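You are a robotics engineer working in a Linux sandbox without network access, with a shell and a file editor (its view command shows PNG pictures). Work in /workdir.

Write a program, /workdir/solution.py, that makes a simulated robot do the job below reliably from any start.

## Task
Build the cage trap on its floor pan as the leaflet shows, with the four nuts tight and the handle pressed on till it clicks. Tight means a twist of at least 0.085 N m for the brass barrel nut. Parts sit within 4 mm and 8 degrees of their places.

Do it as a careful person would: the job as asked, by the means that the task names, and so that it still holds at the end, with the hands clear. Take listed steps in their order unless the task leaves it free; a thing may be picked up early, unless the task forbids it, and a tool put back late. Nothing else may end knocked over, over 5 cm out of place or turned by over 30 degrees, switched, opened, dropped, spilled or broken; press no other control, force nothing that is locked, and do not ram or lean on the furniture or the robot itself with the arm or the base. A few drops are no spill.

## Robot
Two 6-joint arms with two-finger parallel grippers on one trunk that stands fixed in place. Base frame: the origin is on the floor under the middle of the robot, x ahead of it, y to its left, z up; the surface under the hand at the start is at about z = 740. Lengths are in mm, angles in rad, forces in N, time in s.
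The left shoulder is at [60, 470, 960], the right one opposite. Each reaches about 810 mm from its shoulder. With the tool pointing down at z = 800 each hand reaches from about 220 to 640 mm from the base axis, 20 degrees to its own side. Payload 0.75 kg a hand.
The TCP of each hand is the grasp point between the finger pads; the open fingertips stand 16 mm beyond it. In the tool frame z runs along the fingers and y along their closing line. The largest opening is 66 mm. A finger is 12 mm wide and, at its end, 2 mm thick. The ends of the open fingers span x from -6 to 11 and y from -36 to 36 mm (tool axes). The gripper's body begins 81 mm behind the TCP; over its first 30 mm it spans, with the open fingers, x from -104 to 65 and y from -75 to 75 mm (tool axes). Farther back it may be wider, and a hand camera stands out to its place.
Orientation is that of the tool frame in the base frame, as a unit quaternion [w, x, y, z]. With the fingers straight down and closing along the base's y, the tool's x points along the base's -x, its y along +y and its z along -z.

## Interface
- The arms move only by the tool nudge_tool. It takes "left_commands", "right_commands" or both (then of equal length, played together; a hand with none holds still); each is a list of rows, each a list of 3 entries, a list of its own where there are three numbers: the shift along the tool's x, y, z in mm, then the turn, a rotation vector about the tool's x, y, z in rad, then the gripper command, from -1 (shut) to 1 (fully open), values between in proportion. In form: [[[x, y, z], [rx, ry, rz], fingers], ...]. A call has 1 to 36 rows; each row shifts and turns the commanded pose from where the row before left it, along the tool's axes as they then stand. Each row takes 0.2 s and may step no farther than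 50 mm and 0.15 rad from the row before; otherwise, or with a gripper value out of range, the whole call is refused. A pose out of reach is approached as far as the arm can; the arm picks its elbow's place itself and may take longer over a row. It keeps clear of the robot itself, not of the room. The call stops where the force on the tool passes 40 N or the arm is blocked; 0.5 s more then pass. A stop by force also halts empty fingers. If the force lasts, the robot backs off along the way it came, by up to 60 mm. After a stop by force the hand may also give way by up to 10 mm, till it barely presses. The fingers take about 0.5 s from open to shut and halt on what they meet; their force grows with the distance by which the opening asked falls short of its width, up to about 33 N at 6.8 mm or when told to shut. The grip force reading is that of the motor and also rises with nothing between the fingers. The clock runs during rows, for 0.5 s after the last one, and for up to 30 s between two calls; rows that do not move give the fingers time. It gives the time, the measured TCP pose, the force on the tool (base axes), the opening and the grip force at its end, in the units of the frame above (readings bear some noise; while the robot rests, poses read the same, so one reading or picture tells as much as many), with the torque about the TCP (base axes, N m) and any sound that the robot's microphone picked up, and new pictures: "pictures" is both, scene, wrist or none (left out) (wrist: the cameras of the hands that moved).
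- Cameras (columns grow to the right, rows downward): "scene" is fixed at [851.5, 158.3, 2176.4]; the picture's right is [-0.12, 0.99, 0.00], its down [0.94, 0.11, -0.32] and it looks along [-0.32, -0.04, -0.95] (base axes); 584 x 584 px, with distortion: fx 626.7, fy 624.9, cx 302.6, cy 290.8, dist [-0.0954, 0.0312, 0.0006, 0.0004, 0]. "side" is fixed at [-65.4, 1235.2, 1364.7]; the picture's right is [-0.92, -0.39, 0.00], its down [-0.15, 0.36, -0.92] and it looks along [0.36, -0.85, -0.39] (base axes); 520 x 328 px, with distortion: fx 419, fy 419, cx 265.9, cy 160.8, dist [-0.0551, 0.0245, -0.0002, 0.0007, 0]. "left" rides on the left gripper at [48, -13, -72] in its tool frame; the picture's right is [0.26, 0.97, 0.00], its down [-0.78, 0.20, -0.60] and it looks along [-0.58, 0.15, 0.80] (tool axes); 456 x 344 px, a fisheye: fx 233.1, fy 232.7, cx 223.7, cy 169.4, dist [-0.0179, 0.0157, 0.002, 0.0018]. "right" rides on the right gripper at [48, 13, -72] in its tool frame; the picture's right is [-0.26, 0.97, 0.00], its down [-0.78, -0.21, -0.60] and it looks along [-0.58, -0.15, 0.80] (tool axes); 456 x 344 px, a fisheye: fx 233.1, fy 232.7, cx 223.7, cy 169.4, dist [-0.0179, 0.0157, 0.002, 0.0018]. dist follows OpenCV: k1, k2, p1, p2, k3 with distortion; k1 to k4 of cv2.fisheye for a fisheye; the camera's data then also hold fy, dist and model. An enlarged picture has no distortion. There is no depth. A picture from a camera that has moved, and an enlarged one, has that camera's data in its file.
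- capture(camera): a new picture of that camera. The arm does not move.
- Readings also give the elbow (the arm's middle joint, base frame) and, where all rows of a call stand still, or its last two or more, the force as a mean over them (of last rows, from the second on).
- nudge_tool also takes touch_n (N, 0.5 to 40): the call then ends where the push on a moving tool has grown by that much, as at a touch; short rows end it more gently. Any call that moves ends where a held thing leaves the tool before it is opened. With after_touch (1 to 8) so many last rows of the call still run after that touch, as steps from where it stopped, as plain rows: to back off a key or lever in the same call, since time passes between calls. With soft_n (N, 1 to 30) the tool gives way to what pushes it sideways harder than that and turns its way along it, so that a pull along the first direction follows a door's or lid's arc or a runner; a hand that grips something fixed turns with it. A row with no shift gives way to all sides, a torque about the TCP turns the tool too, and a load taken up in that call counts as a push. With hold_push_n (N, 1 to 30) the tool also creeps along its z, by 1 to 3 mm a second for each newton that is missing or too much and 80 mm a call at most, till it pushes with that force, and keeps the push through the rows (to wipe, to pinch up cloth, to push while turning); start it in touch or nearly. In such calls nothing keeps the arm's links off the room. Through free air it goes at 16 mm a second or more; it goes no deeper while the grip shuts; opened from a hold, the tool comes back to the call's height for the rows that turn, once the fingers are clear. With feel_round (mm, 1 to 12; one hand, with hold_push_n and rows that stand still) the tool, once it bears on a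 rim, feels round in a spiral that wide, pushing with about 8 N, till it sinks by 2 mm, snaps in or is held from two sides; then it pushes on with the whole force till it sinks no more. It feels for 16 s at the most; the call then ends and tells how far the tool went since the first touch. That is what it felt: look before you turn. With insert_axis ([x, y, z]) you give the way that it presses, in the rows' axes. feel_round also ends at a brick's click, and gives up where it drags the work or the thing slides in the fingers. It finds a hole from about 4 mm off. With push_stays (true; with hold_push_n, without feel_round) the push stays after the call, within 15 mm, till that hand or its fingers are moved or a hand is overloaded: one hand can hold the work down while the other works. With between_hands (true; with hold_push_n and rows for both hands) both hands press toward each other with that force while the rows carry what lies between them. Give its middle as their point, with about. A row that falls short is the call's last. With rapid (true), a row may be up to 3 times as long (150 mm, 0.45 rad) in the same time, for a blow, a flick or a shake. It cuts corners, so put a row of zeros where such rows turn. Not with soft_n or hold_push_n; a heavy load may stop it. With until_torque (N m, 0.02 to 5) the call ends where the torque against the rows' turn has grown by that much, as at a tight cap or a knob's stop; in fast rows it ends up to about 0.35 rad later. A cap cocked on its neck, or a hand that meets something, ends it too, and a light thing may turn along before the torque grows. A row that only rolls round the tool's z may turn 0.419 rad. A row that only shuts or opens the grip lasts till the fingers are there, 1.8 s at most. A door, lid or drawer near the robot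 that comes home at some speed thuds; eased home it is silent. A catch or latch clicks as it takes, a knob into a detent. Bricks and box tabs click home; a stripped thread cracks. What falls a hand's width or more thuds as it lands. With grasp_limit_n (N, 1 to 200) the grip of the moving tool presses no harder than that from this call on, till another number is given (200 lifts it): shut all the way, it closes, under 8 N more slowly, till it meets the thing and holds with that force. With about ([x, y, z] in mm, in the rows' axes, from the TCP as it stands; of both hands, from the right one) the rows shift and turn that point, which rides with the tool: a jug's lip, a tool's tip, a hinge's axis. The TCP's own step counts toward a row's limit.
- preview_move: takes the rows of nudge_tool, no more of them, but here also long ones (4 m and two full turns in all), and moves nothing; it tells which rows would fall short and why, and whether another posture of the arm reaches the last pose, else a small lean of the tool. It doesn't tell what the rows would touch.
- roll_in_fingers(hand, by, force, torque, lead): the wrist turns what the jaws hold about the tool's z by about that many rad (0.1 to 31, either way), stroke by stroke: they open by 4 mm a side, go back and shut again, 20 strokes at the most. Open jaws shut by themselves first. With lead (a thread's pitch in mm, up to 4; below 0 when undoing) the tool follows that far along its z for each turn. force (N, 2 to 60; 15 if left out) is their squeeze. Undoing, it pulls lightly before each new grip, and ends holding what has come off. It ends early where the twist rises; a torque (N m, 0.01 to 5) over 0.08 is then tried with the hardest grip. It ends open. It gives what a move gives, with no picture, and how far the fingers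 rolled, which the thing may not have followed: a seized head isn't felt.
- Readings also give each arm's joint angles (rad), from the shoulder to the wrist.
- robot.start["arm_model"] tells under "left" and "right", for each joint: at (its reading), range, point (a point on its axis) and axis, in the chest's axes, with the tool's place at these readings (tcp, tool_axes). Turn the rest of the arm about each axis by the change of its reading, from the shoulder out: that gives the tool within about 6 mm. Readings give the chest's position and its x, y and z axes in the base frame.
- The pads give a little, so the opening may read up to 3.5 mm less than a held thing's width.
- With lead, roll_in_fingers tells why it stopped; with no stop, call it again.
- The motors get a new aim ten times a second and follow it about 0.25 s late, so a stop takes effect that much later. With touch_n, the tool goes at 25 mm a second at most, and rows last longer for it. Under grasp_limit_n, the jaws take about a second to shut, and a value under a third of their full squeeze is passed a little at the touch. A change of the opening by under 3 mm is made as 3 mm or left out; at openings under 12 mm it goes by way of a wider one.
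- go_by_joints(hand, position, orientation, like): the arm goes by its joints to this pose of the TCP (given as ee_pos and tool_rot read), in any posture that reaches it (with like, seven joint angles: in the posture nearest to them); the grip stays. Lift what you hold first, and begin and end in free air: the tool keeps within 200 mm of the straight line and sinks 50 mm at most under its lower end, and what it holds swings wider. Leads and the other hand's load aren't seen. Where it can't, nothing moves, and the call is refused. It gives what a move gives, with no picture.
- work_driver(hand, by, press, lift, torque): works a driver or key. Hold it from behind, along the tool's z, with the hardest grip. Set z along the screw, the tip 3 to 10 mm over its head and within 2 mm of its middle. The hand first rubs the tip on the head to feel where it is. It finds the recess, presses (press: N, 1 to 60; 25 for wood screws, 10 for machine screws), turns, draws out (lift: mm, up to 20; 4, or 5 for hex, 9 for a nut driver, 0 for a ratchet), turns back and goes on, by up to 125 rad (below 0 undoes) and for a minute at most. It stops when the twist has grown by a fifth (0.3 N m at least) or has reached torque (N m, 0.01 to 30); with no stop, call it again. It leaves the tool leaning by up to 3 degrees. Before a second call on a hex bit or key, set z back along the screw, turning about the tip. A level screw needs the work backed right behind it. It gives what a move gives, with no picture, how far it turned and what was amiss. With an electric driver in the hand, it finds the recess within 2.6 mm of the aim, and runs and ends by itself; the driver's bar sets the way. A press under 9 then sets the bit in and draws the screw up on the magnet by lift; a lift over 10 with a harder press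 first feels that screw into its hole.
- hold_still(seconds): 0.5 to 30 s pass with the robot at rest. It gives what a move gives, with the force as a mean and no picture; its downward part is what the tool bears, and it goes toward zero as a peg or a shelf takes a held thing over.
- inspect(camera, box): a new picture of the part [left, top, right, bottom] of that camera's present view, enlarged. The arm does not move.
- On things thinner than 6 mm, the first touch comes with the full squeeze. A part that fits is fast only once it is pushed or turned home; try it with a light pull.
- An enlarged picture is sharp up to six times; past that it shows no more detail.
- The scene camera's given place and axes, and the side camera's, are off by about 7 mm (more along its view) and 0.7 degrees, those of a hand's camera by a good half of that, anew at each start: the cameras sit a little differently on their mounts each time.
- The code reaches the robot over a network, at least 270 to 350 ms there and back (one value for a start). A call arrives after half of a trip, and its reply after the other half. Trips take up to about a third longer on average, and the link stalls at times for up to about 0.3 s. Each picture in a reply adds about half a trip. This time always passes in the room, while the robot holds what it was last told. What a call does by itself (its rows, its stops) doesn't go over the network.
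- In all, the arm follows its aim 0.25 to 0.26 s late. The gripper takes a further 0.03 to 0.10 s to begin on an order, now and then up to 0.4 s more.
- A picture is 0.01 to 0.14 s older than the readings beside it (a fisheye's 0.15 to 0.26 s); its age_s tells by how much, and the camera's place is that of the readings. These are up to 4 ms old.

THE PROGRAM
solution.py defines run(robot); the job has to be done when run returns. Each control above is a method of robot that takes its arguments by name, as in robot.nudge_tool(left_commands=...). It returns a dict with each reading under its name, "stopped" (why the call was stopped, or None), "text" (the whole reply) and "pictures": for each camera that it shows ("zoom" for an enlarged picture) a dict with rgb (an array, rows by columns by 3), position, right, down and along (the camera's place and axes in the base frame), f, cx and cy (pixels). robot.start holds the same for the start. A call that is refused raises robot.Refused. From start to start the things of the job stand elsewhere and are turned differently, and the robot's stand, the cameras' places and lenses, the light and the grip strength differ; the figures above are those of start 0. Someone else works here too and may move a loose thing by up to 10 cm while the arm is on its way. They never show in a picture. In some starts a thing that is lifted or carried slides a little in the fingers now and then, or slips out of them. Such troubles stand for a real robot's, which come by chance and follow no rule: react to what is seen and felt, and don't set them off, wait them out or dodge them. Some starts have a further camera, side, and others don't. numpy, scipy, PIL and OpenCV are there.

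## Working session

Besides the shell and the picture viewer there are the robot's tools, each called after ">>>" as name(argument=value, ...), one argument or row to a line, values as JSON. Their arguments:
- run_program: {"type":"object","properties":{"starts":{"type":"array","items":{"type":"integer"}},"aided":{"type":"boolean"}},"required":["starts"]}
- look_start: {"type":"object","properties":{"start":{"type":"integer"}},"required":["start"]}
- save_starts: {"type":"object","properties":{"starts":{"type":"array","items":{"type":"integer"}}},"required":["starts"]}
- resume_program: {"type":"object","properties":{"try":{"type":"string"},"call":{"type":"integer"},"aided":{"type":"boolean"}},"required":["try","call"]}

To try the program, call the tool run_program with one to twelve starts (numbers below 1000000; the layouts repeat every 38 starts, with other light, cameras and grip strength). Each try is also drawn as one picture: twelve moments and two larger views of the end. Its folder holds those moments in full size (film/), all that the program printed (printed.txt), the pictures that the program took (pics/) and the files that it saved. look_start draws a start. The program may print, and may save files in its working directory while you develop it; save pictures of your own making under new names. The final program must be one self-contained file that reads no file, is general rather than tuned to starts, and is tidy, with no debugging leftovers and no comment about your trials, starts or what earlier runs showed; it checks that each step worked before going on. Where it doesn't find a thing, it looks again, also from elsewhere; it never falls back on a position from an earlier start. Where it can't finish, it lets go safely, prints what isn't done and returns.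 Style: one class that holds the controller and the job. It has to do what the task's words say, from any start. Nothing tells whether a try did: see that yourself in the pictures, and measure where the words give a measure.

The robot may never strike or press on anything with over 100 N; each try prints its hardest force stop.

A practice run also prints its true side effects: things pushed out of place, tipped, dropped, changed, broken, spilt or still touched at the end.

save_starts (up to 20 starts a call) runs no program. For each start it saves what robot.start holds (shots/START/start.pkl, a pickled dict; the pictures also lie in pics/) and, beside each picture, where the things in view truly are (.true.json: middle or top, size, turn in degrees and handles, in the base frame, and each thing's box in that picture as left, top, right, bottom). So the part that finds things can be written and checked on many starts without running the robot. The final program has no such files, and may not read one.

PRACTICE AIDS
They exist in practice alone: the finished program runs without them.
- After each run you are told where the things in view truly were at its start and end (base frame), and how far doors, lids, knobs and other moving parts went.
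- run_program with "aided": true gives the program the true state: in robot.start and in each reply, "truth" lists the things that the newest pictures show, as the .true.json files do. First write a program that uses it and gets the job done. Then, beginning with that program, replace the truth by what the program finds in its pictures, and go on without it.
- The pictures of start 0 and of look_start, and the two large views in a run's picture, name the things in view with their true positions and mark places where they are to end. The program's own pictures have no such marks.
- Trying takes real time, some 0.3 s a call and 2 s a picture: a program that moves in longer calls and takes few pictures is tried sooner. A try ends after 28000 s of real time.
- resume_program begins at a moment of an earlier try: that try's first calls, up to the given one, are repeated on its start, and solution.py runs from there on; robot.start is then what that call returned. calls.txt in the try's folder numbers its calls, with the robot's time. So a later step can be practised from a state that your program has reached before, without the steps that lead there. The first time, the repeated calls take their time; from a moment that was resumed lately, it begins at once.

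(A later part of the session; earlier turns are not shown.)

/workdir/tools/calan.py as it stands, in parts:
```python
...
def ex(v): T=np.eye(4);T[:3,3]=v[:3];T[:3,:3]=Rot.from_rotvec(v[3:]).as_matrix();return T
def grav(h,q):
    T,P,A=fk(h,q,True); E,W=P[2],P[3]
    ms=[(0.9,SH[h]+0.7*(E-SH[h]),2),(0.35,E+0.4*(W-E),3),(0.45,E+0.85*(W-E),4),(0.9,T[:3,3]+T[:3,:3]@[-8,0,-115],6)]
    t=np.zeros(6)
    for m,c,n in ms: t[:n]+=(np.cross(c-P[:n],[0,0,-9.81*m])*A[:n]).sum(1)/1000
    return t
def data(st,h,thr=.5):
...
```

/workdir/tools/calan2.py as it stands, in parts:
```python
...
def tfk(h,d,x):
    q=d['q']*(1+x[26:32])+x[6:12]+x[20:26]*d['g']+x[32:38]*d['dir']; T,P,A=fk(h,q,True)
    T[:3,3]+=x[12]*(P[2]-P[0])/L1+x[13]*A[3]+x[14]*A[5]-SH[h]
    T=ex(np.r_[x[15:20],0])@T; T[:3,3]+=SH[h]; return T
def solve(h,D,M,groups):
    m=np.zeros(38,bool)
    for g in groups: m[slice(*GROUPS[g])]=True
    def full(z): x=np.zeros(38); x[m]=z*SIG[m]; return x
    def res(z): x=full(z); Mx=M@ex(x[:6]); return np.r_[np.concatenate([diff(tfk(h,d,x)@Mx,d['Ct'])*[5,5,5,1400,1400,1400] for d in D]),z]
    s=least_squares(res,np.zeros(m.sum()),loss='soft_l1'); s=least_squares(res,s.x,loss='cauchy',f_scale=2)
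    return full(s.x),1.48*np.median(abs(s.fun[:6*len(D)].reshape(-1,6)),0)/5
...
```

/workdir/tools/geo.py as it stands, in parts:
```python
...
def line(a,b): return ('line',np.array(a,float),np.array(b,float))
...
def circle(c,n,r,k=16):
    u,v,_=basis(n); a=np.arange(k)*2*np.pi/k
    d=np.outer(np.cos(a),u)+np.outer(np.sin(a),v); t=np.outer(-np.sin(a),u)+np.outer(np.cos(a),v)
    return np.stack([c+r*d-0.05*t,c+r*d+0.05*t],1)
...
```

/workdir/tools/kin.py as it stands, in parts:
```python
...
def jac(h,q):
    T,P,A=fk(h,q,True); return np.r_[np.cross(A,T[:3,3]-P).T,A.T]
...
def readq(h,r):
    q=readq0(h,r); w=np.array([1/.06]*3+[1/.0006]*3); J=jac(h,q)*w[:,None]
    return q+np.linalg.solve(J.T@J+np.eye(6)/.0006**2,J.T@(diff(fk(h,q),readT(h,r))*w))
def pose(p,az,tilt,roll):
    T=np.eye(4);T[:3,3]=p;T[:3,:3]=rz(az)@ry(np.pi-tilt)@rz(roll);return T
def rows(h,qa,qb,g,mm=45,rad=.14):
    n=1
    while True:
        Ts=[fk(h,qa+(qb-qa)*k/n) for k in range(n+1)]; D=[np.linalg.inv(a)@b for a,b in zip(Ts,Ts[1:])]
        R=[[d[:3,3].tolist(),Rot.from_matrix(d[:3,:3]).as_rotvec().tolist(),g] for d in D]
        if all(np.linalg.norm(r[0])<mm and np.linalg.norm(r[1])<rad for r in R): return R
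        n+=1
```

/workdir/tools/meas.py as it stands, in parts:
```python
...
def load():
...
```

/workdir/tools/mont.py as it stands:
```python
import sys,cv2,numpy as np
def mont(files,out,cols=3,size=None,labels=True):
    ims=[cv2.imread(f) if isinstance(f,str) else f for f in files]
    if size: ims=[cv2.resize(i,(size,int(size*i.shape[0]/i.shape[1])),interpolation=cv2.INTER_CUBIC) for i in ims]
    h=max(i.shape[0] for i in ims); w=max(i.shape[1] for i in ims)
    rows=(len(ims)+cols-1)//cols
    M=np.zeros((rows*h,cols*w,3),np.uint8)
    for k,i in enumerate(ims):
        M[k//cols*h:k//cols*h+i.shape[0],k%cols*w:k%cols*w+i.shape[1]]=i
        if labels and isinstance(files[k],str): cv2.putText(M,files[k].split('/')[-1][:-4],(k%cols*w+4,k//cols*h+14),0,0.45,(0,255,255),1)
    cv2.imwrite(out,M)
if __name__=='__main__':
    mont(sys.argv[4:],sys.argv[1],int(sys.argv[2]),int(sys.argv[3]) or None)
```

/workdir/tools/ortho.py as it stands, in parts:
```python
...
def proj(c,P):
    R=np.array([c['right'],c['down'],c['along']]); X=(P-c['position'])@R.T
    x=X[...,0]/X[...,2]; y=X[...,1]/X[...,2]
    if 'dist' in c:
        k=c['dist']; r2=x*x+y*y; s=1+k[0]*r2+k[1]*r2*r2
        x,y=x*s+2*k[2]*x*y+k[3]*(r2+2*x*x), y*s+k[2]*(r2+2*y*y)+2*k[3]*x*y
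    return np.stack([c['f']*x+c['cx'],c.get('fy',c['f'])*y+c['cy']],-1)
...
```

```bash
cd /workdir; cat > /tmp/a.py <<'E'
import sys; sys.path.insert(0,'tools')
from calan import *
import cv2
np.set_printoptions(precision=1)
im=np.full((1200,1700,3),255,np.uint8)
for col,(st,h) in enumerate(((0,'left'),(6,'right'))):
    L=pickle.load(open(f'runs/007_start{st}/fr.pkl','rb'))
    q=np.array([readq(h,e['r']) for e in L]); c=np.array([e['paths'][h][-1] for e in L]); cc=c.reshape(-1,5,6); s=np.repeat(np.sign(cc[:,2]-cc[:,1]),5,0); lag=(q-c)*1e3
    res=lag.copy()
    for j in range(6):
        for d in (1,-1): res[s[:,j]==d,j]-=lag[s[:,j]==d,j].mean()
    X=np.array([jac(h,a)@r/1e3 for a,r in zip(q,res)])*[3,3,3,1e3,1e3,1e3]
    print(np.round(np.corrcoef(res.T),1)); print(X.std(0))
    for j in range(12):
        y=np.c_[res,X][:,j]; y0=50+100*j; cv2.line(im,(col*850,y0),(col*850+840,y0),(200,200,200))
        for i in range(len(y)):
            cv2.circle(im,(col*850+i*7,int(y0-y[i]*5)),2,(0,0,0) if j>5 else (0,0,255) if s[i,j]>0 else (255,0,0),-1)
            if i%5: cv2.line(im,(col*850+i*7,int(y0-y[i]*5)),(col*850+i*7-7,int(y0-y[i-1]*5)),(90,90,90))
cv2.imwrite('v/a.png',im)
E
python3 /tmp/a.py
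```

```text
[[ 1.0 -0.2  0.2 -0.7  0.0  0.7]
 [-0.2  1.0 -0.6  0.2  0.2 -0.2]
 [ 0.2 -0.6  1.0 -0.3 -0.6  0.3]
 [-0.7  0.2 -0.3  1.0  0.1 -0.8]
 [ 0.0  0.2 -0.6  0.1  1.0 -0.1]
 [ 0.7 -0.2  0.3 -0.8 -0.1  1.0]]
[ 1.7  1.8  2.5  2.5  2.5  2.1]
[[ 1.0  0.1  0.1 -0.8 -0.2  0.8]
 [ 0.1  1.0 -0.7 -0.1  0.4  0.2]
 [ 0.1 -0.7  1.0  0.1 -0.7 -0.1]
 [-0.8 -0.1  0.1  1.0  0.0 -0.8]
 [-0.2  0.4 -0.7  0.0  1.0 -0.1]
 [ 0.8  0.2 -0.1 -0.8 -0.1  1.0]]
[ 2.4  2.2  2.8  2.6  2.9  2.3]
```

View /workdir/v/a.png

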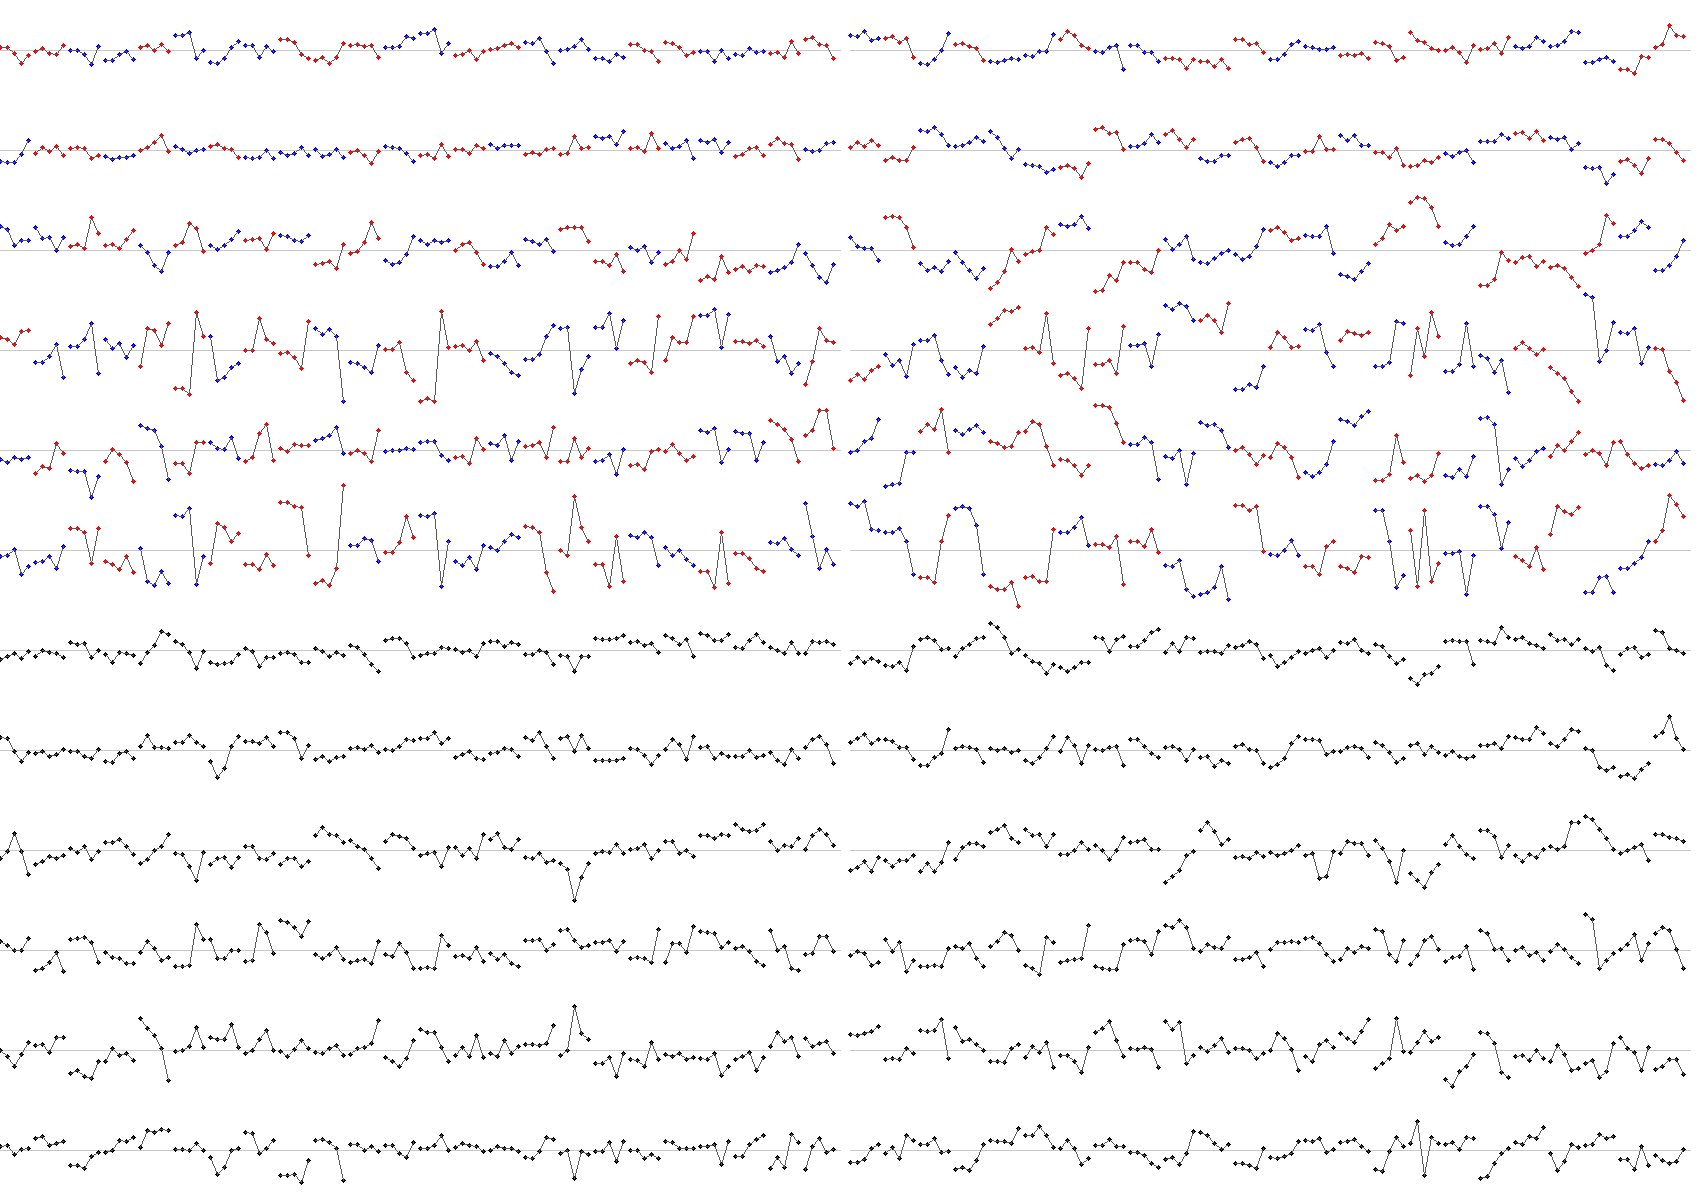

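```bash
cd /workdir
cat > /tmp/a.py <<'E'
import sys; sys.path.insert(0,'tools')
from calan2 import *
C={}
for h in SH:
    D,M=data(0,h,.57); x,r=solve(h,D,M,['mount','off','base']); C[h]=(x,M@ex(x[:6]))
pickle.dump(C,open('cal0.pkl','wb'))
E
python3 /tmp/a.py
cat > solution.py <<'E'
import sys,time,pickle; sys.path.insert(0,'/workdir/tools')
from calan2 import *
CAL=pickle.load(open('/workdir/cal0.pkl','rb'))
def true(h,q): return tfk(h,dict(q=q,g=0,dir=0),CAL[h][0])
def tik(h,T):
    x=CAL[h][0]; T=T.copy(); T[:3,3]-=SH[h]; T=np.linalg.inv(ex(np.r_[x[15:20],0]))@T; T[:3,3]+=SH[h]; q=ik(h,T)
    return None if q is None else q-x[6:12]
def run(robot):
    K=np.array([470,60,758.]); cmd={}; cur={}; out={}; rng=np.random.default_rng(0)
    park={'left':pose([230,690,1050],.9,0,0),'right':pose([230,-690,1050],-.9,0,0)}
    for h in park:
        T=park[h]; r=robot.go_by_joints(hand=h,position=T[:3,3].tolist(),orientation=Rot.from_matrix(T[:3,:3]).as_quat(scalar_first=True).tolist()); cmd[h]=ik(h,T)
    def go(h,q,g=1):
        q=q-grav(h,q)*[0,.0023,.0019,.01,.007,.01]
        R=rows(h,cmd[h],q,g)+[[[0,0,0],[0,0,0],g]]
        for i in range(0,len(R),36):
            r=robot.nudge_tool(**{h+'_commands':R[i:i+36]})
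            if r['stopped']: print('stopped',r['stopped']); raise RuntimeError
        cmd[h]=q
        for k in SH: cur[k]=readq(k,r)
    def snap(h,P,size,name):
        C=true(h,cur[h])@CAL[h][1]; X=C[:3,:3].T@(P-C[:3,3]); th=np.arctan2(np.hypot(*X[:2]),X[2]); u,v=X[:2]/np.hypot(*X[:2])*th*233+[223.7,169.4]; w=max(36,233*size/2/np.linalg.norm(X))
        z=robot.inspect(camera=h,box=[max(u-w,0),max(v-w,0),u+w,v+w])['pictures']['zoom']
        out[name]=dict(f=z['f'],c=np.array([z['cx'],z['cy']])-.5,img=z['rgb'],p=C[:3,3],R=C[:3,:3].T,T={k:true(k,cur[k]) for k in SH})
    def view(h,c,targets,tag):
        s=1 if h=='left' else -1; mid=np.mean([t[0] for t in targets.values()],0); best=None
        for i in range(3000):
            T=pose([0,0,0],rng.uniform(-3,3),rng.uniform(0,1.2),rng.uniform(-3,3)); T[:3,3]=c-T[:3,:3]@[48,-13*s,-72]; q=tik(h,T)
            if q is None or q[2]<.45 or not .3<q[4]<2.1 or abs(q[5])>2.9 or q[1]>1.15 or T[2,3]<905 or (T@[-104,0,-90,1])[2]<915: continue
            d=mid-c; sc=T[:3,:3]@[-.15,.04*s,.99]@d/np.linalg.norm(d)-.01*abs(q-cmd[h]).sum()
            if (best is None or sc>best[0]) and min(fk(h,cmd[h]+(q-cmd[h])*f)[2,3] for f in np.linspace(0,1,8))>900: best=(sc,q)
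        if best is None: print('none',tag); return
        go(h,best[1])
        for n,(P,sz) in targets.items():
            try: snap(h,np.array(P),sz,n+tag)
            except robot.Refused as e: print(n,e)
    try:
        t=dict(slot=(K+[-30,52,15],50),ring=(K+[0,82,8],55),pin=(K+[-24,20,8],30),tip=(K+[-52,110,115],25))
        view('left',K+[-120,130,235],t,'1'); del t['tip']; view('left',K+[-110,20,235],t,'2')
        t=dict(lever=([599,102,748],75)); view('left',K+[40,130,235],t,'1'); view('left',K+[110,200,235],t,'2')
        t=dict(shut=(K+[-105,238,110],110),guard=(K+[-105,310,40],100),endp=(K+[-105,380,60],120)); view('left',K+[-200,260,245],t,'1')
        go('left',ik('left',park['left']))
        t=dict(stud=(K+[45,-280,35],55),fork=(K+[45,-388,18],30),lpin=(K+[45,-352,25],30),post=(K+[-82,-265,100],35))
        view('right',K+[-60,-330,225],t,'1'); del t['post']; view('right',K+[45,-480,215],t,'2')
        t=dict(handle=([297,-67,775],100),cup=([330,31,771],55),nut=([273,-188,766],30))
        view('right',np.array([200,-120,980.]),t,'1'); view('right',np.array([370,-130,980.]),t,'2')
        TL=pose([400,90,1010],-np.pi/2,.9,0); go('left',tik('left',TL))
        view('right',np.array([400,-130,1290.]),dict(gx=((TL@[0,0,-90,1])[:3],260),gxt=((TL@[0,0,-25,1])[:3],130)),'1')
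        TL=pose([400,90,1010],-np.pi/2,.9,np.pi/2); go('left',tik('left',TL),0)
        snap('right',(TL@[0,0,-90,1])[:3],260,'gy1'); snap('right',(TL@[0,0,-25,1])[:3],130,'gyt1')
        for n,roll,g in (('sx',0,1),('sy',np.pi/2,-1)):
            go('right',ik('right',park['right'])); TL=pose([400,100,1010],-np.pi/2+.1,np.pi/2,roll-.33); go('left',tik('left',TL),g)
            import ortho
            u,v=ortho.proj(robot.start['pictures']['scene'],(TL@[0,0,-100,1])[:3]); z=robot.inspect(camera='scene',box=[u-70,v-70,u+70,v+70])['pictures']['zoom']
            out[n]=dict(f=z['f'],c=np.array([z['cx'],z['cy']])-.5,img=z['rgb'],p=z['position'],R=np.array([z['right'],z['down'],z['along']]),T={k:true(k,cur[k]) for k in SH})
    finally: pickle.dump(out,open('close.pkl','wb'))
E
```

```text
(no output)
```

>>> run_program(
  starts=[0],
)

```text
start 0: the program ran to its end; ended at 83 s after 50 calls; force stops 0; side effects: none; picture: runs/008_start0/film.png
truly, at the start (base frame, mm): yellow treadle middle [325.0, 182.0, 778.0], turned -90.0 degrees; orange bait cup middle [330.0, 31.0, 771.0], turned 30.0 degrees; grooved corner post middle [388.0, -143.0, 810.0], turned -90.0 degrees; grooved corner post middle [388.0, -205.0, 810.0], turned -90.0 degrees; grooved corner post middle [388.0, -267.0, 810.0], turned -90.0 degrees; grooved corner post middle [388.0, -329.0, 810.0], turned -90.0 degrees; long green side panel middle [555.0, 360.0, 808.0], turned -90.0 degrees; long green side panel middle [490.0, 360.0, 808.0], turned -90.0 degrees; green end panel middle [365.0, 445.0, 808.0], turned 0.0 degrees; low grey bait guard middle [365.0, 375.0, 789.0], turned 0.0 degrees; red drop shutter middle [365.0, 302.0, 825.0], turned 0.0 degrees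; trap roof middle [515.0, -240.0, 786.0], turned -90.0 degrees; blue trigger lever middle [599.0, 102.0, 748.0], turned -88.0 degrees; brass barrel nut middle [273.0, -188.0, 766.0], turned 21.0 degrees; brass barrel nut middle [330.0, -280.0, 766.0], turned 32.0 degrees; brass barrel nut middle [424.0, -306.0, 766.0], turned -177.0 degrees
truly, at the end (base frame, mm): yellow treadle middle [325.0, 182.0, 778.0], turned -90.0 degrees; orange bait cup middle [330.0, 31.0, 771.0], turned 30.0 degrees; grooved corner post middle [388.0, -143.0, 810.0], turned -90.0 degrees; grooved corner post middle [388.0, -205.0, 810.0], turned -90.0 degrees; grooved corner post middle [388.0, -267.0, 810.0], turned -90.0 degrees; grooved corner post middle [388.0, -329.0, 810.0], turned -90.0 degrees; long green side panel middle [555.0, 360.0, 808.0], turned -90.0 degrees; long green side panel middle [490.0, 360.0, 808.0], turned -90.0 degrees; green end panel middle [365.0, 445.0, 808.0], turned 0.0 degrees; low grey bait guard middle [365.0, 375.0, 789.0], turned 0.0 degrees; red drop shutter middle [365.0, 302.0, 825.0], turned 0.0 degrees; trap roof middle [515.0, -240.0, 786.0], turned -90.0 degrees; blue trigger lever middle [599.0, 102.0, 748.0], turned -88.0 degrees; brass barrel nut middle [273.0, -188.0, 766.0], turned 21.0 degrees; brass barrel nut middle [330.0, -280.0, 766.0], turned 32.0 degrees; brass barrel nut middle [424.0, -306.0, 766.0], turned -177.0 degrees
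post -8.406787881375692 is not a number from 0 to 344
```

```bash
cd /workdir; cat > /tmp/a.py <<'E'
import sys; sys.path.insert(0,'tools')
from geo import *
from mont import mont
g=pickle.load(open('runs/008_start0/close.pkl','rb')); ims=[]
for k,c in g.items():
    im=c['img'][:,:,::-1].copy(); cv2.putText(im,k,(3,14),0,.5,(0,255,255)); ims.append(im)
print(list(g))
n=[i for i,k in enumerate(g) if k[:2] not in('gx','gy','sx','sy') and k not in ('ring2','pin2','nut2','lpin2','cup2')]
mont([ims[i] for i in n],'v/a.png',5,400)
E
python3 /tmp/a.py
```

```text
['slot1', 'ring1', 'pin1', 'tip1', 'slot2', 'ring2', 'pin2', 'lever1', 'lever2', 'shut1', 'guard1', 'endp1', 'stud1', 'fork1', 'lpin1', 'stud2', 'fork2', 'lpin2', 'handle1', 'cup1', 'nut1', 'handle2', 'cup2', 'nut2', 'gx1', 'gxt1', 'gy1', 'gyt1', 'sx', 'sy']
```

View /workdir/v/a.png

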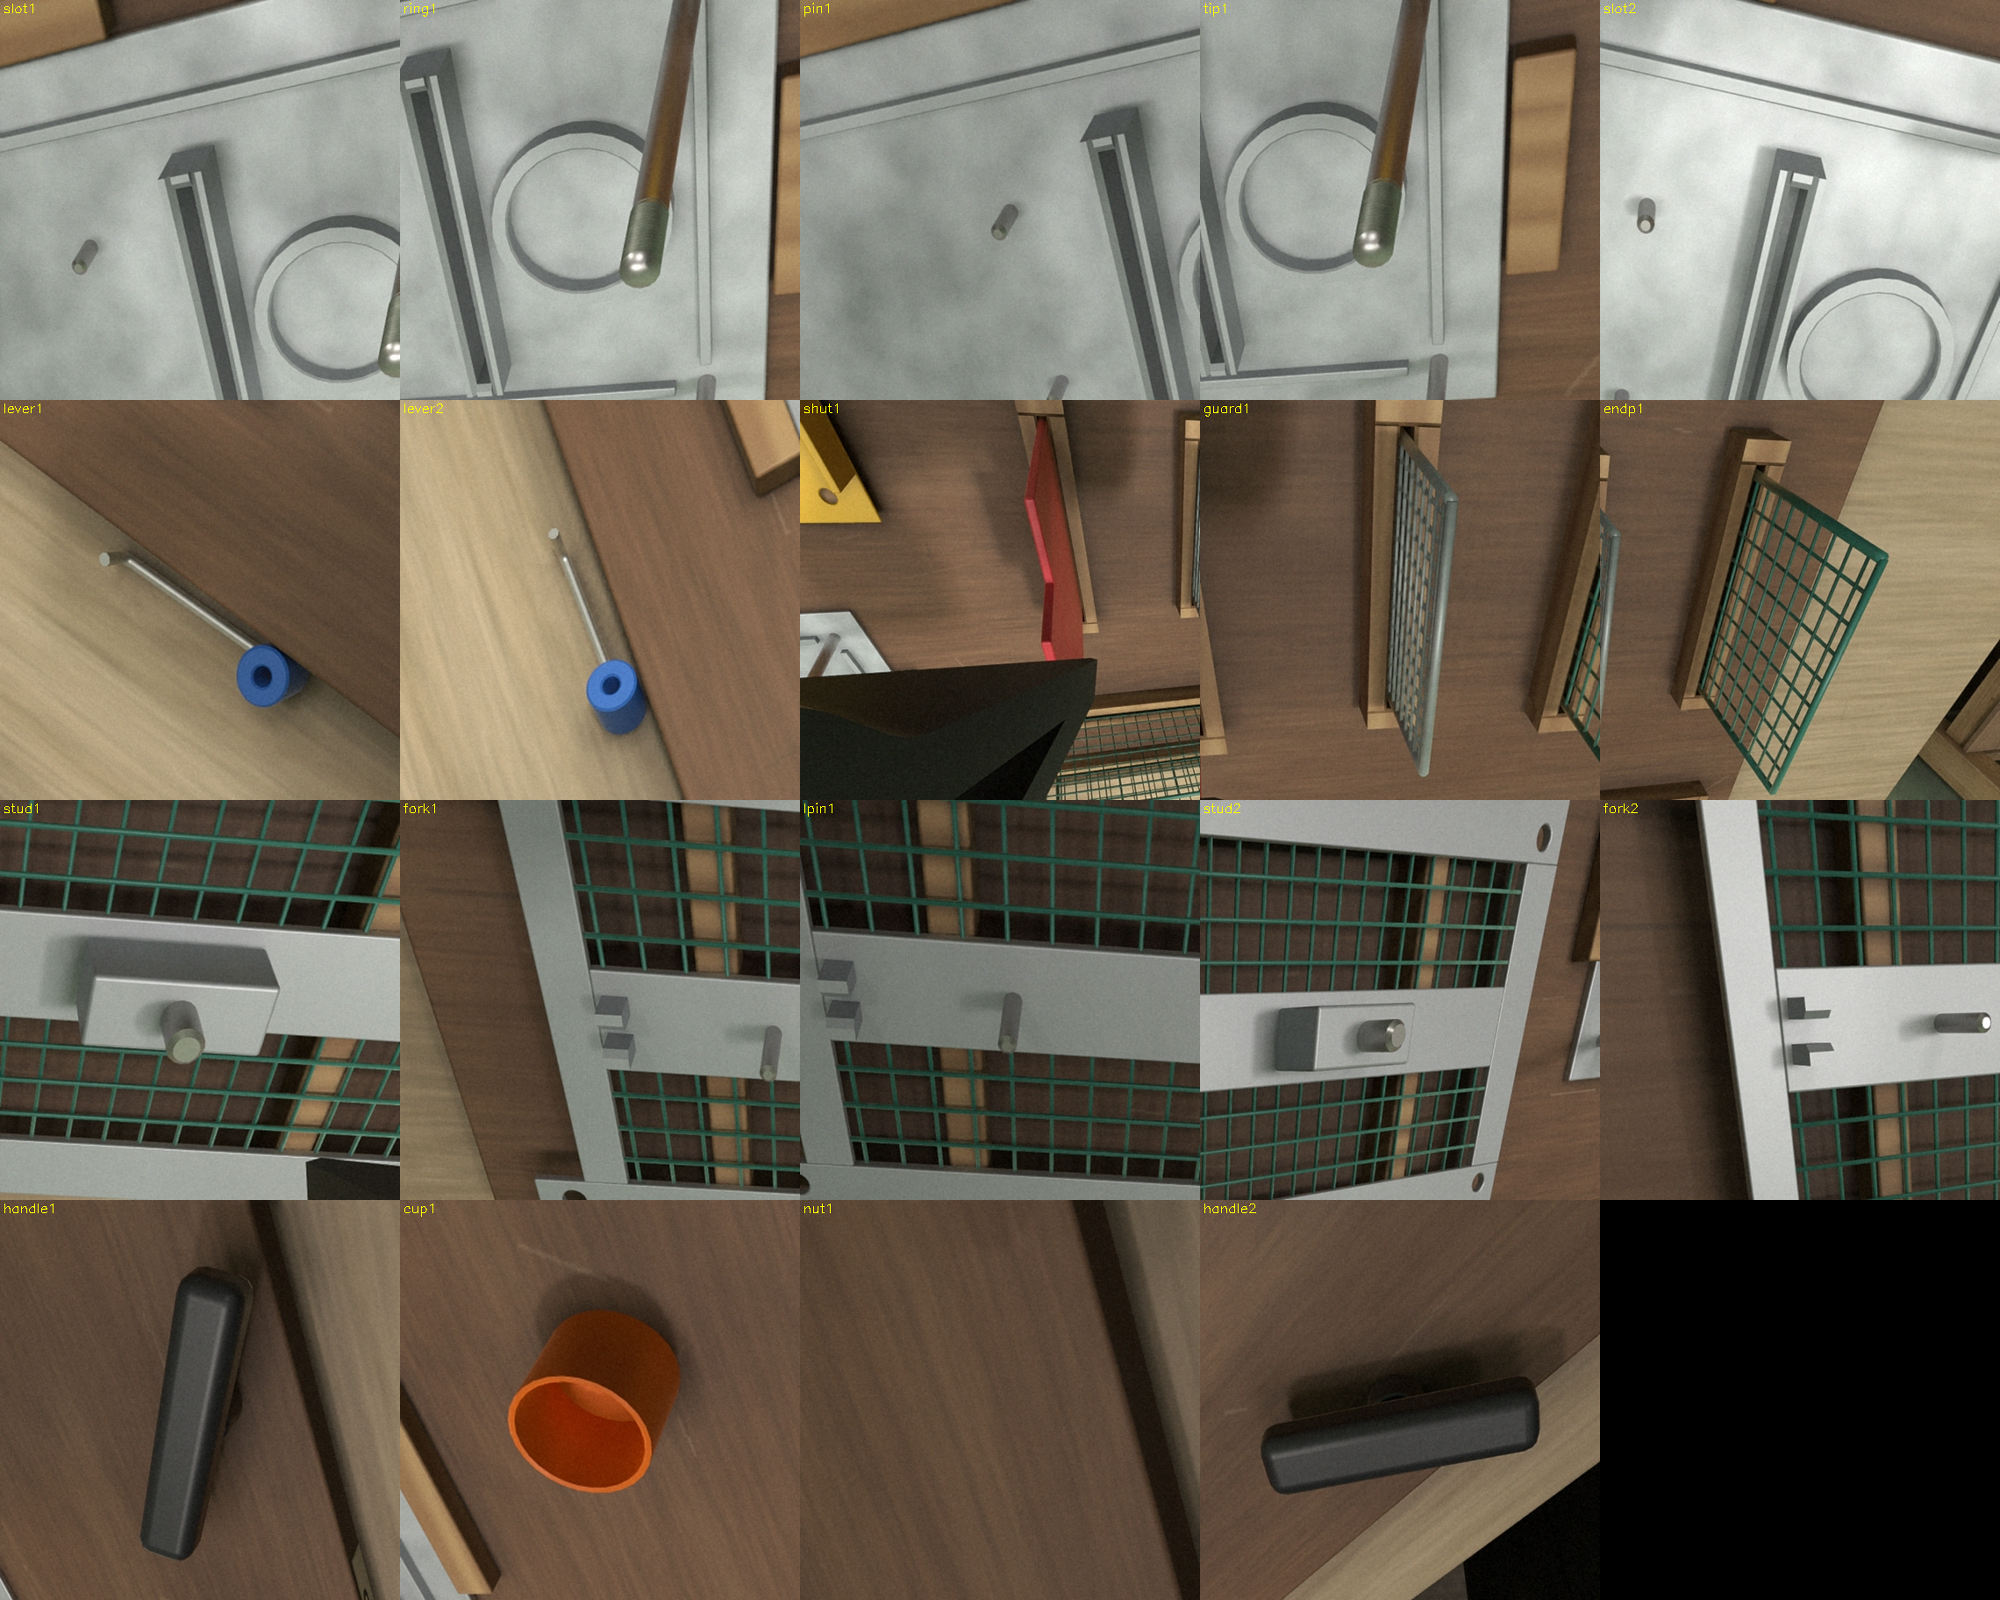

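```bash
cd /workdir && ls && ls tools runs && wc -l tools/*
```

```text
cal0.pkl
m0.png
m1.png
meas.pkl
pics
runs
shots
solution.py
start0
tools
v
runs:
002_start0
003_start1
004_start0
004_start1
004_start2
004_start3
005_start1
005_start10
005_start11
005_start19
005_start2
005_start4
005_start6
005_start8
006_start0
006_start13
006_start6
006_start9
007_start0
007_start6
008_start0

tools:
__pycache__
calan.py
calan2.py
calfit.py
geo.py
kin.py
meas.py
mont.py
ortho.py
      0 tools/__pycache__
     33 tools/calan.py
     32 tools/calan2.py
     29 tools/calfit.py
     75 tools/geo.py
     36 tools/kin.py
     84 tools/meas.py
     13 tools/mont.py
     14 tools/ortho.py
    316 totalwc: tools/__pycache__: Is a directory
```

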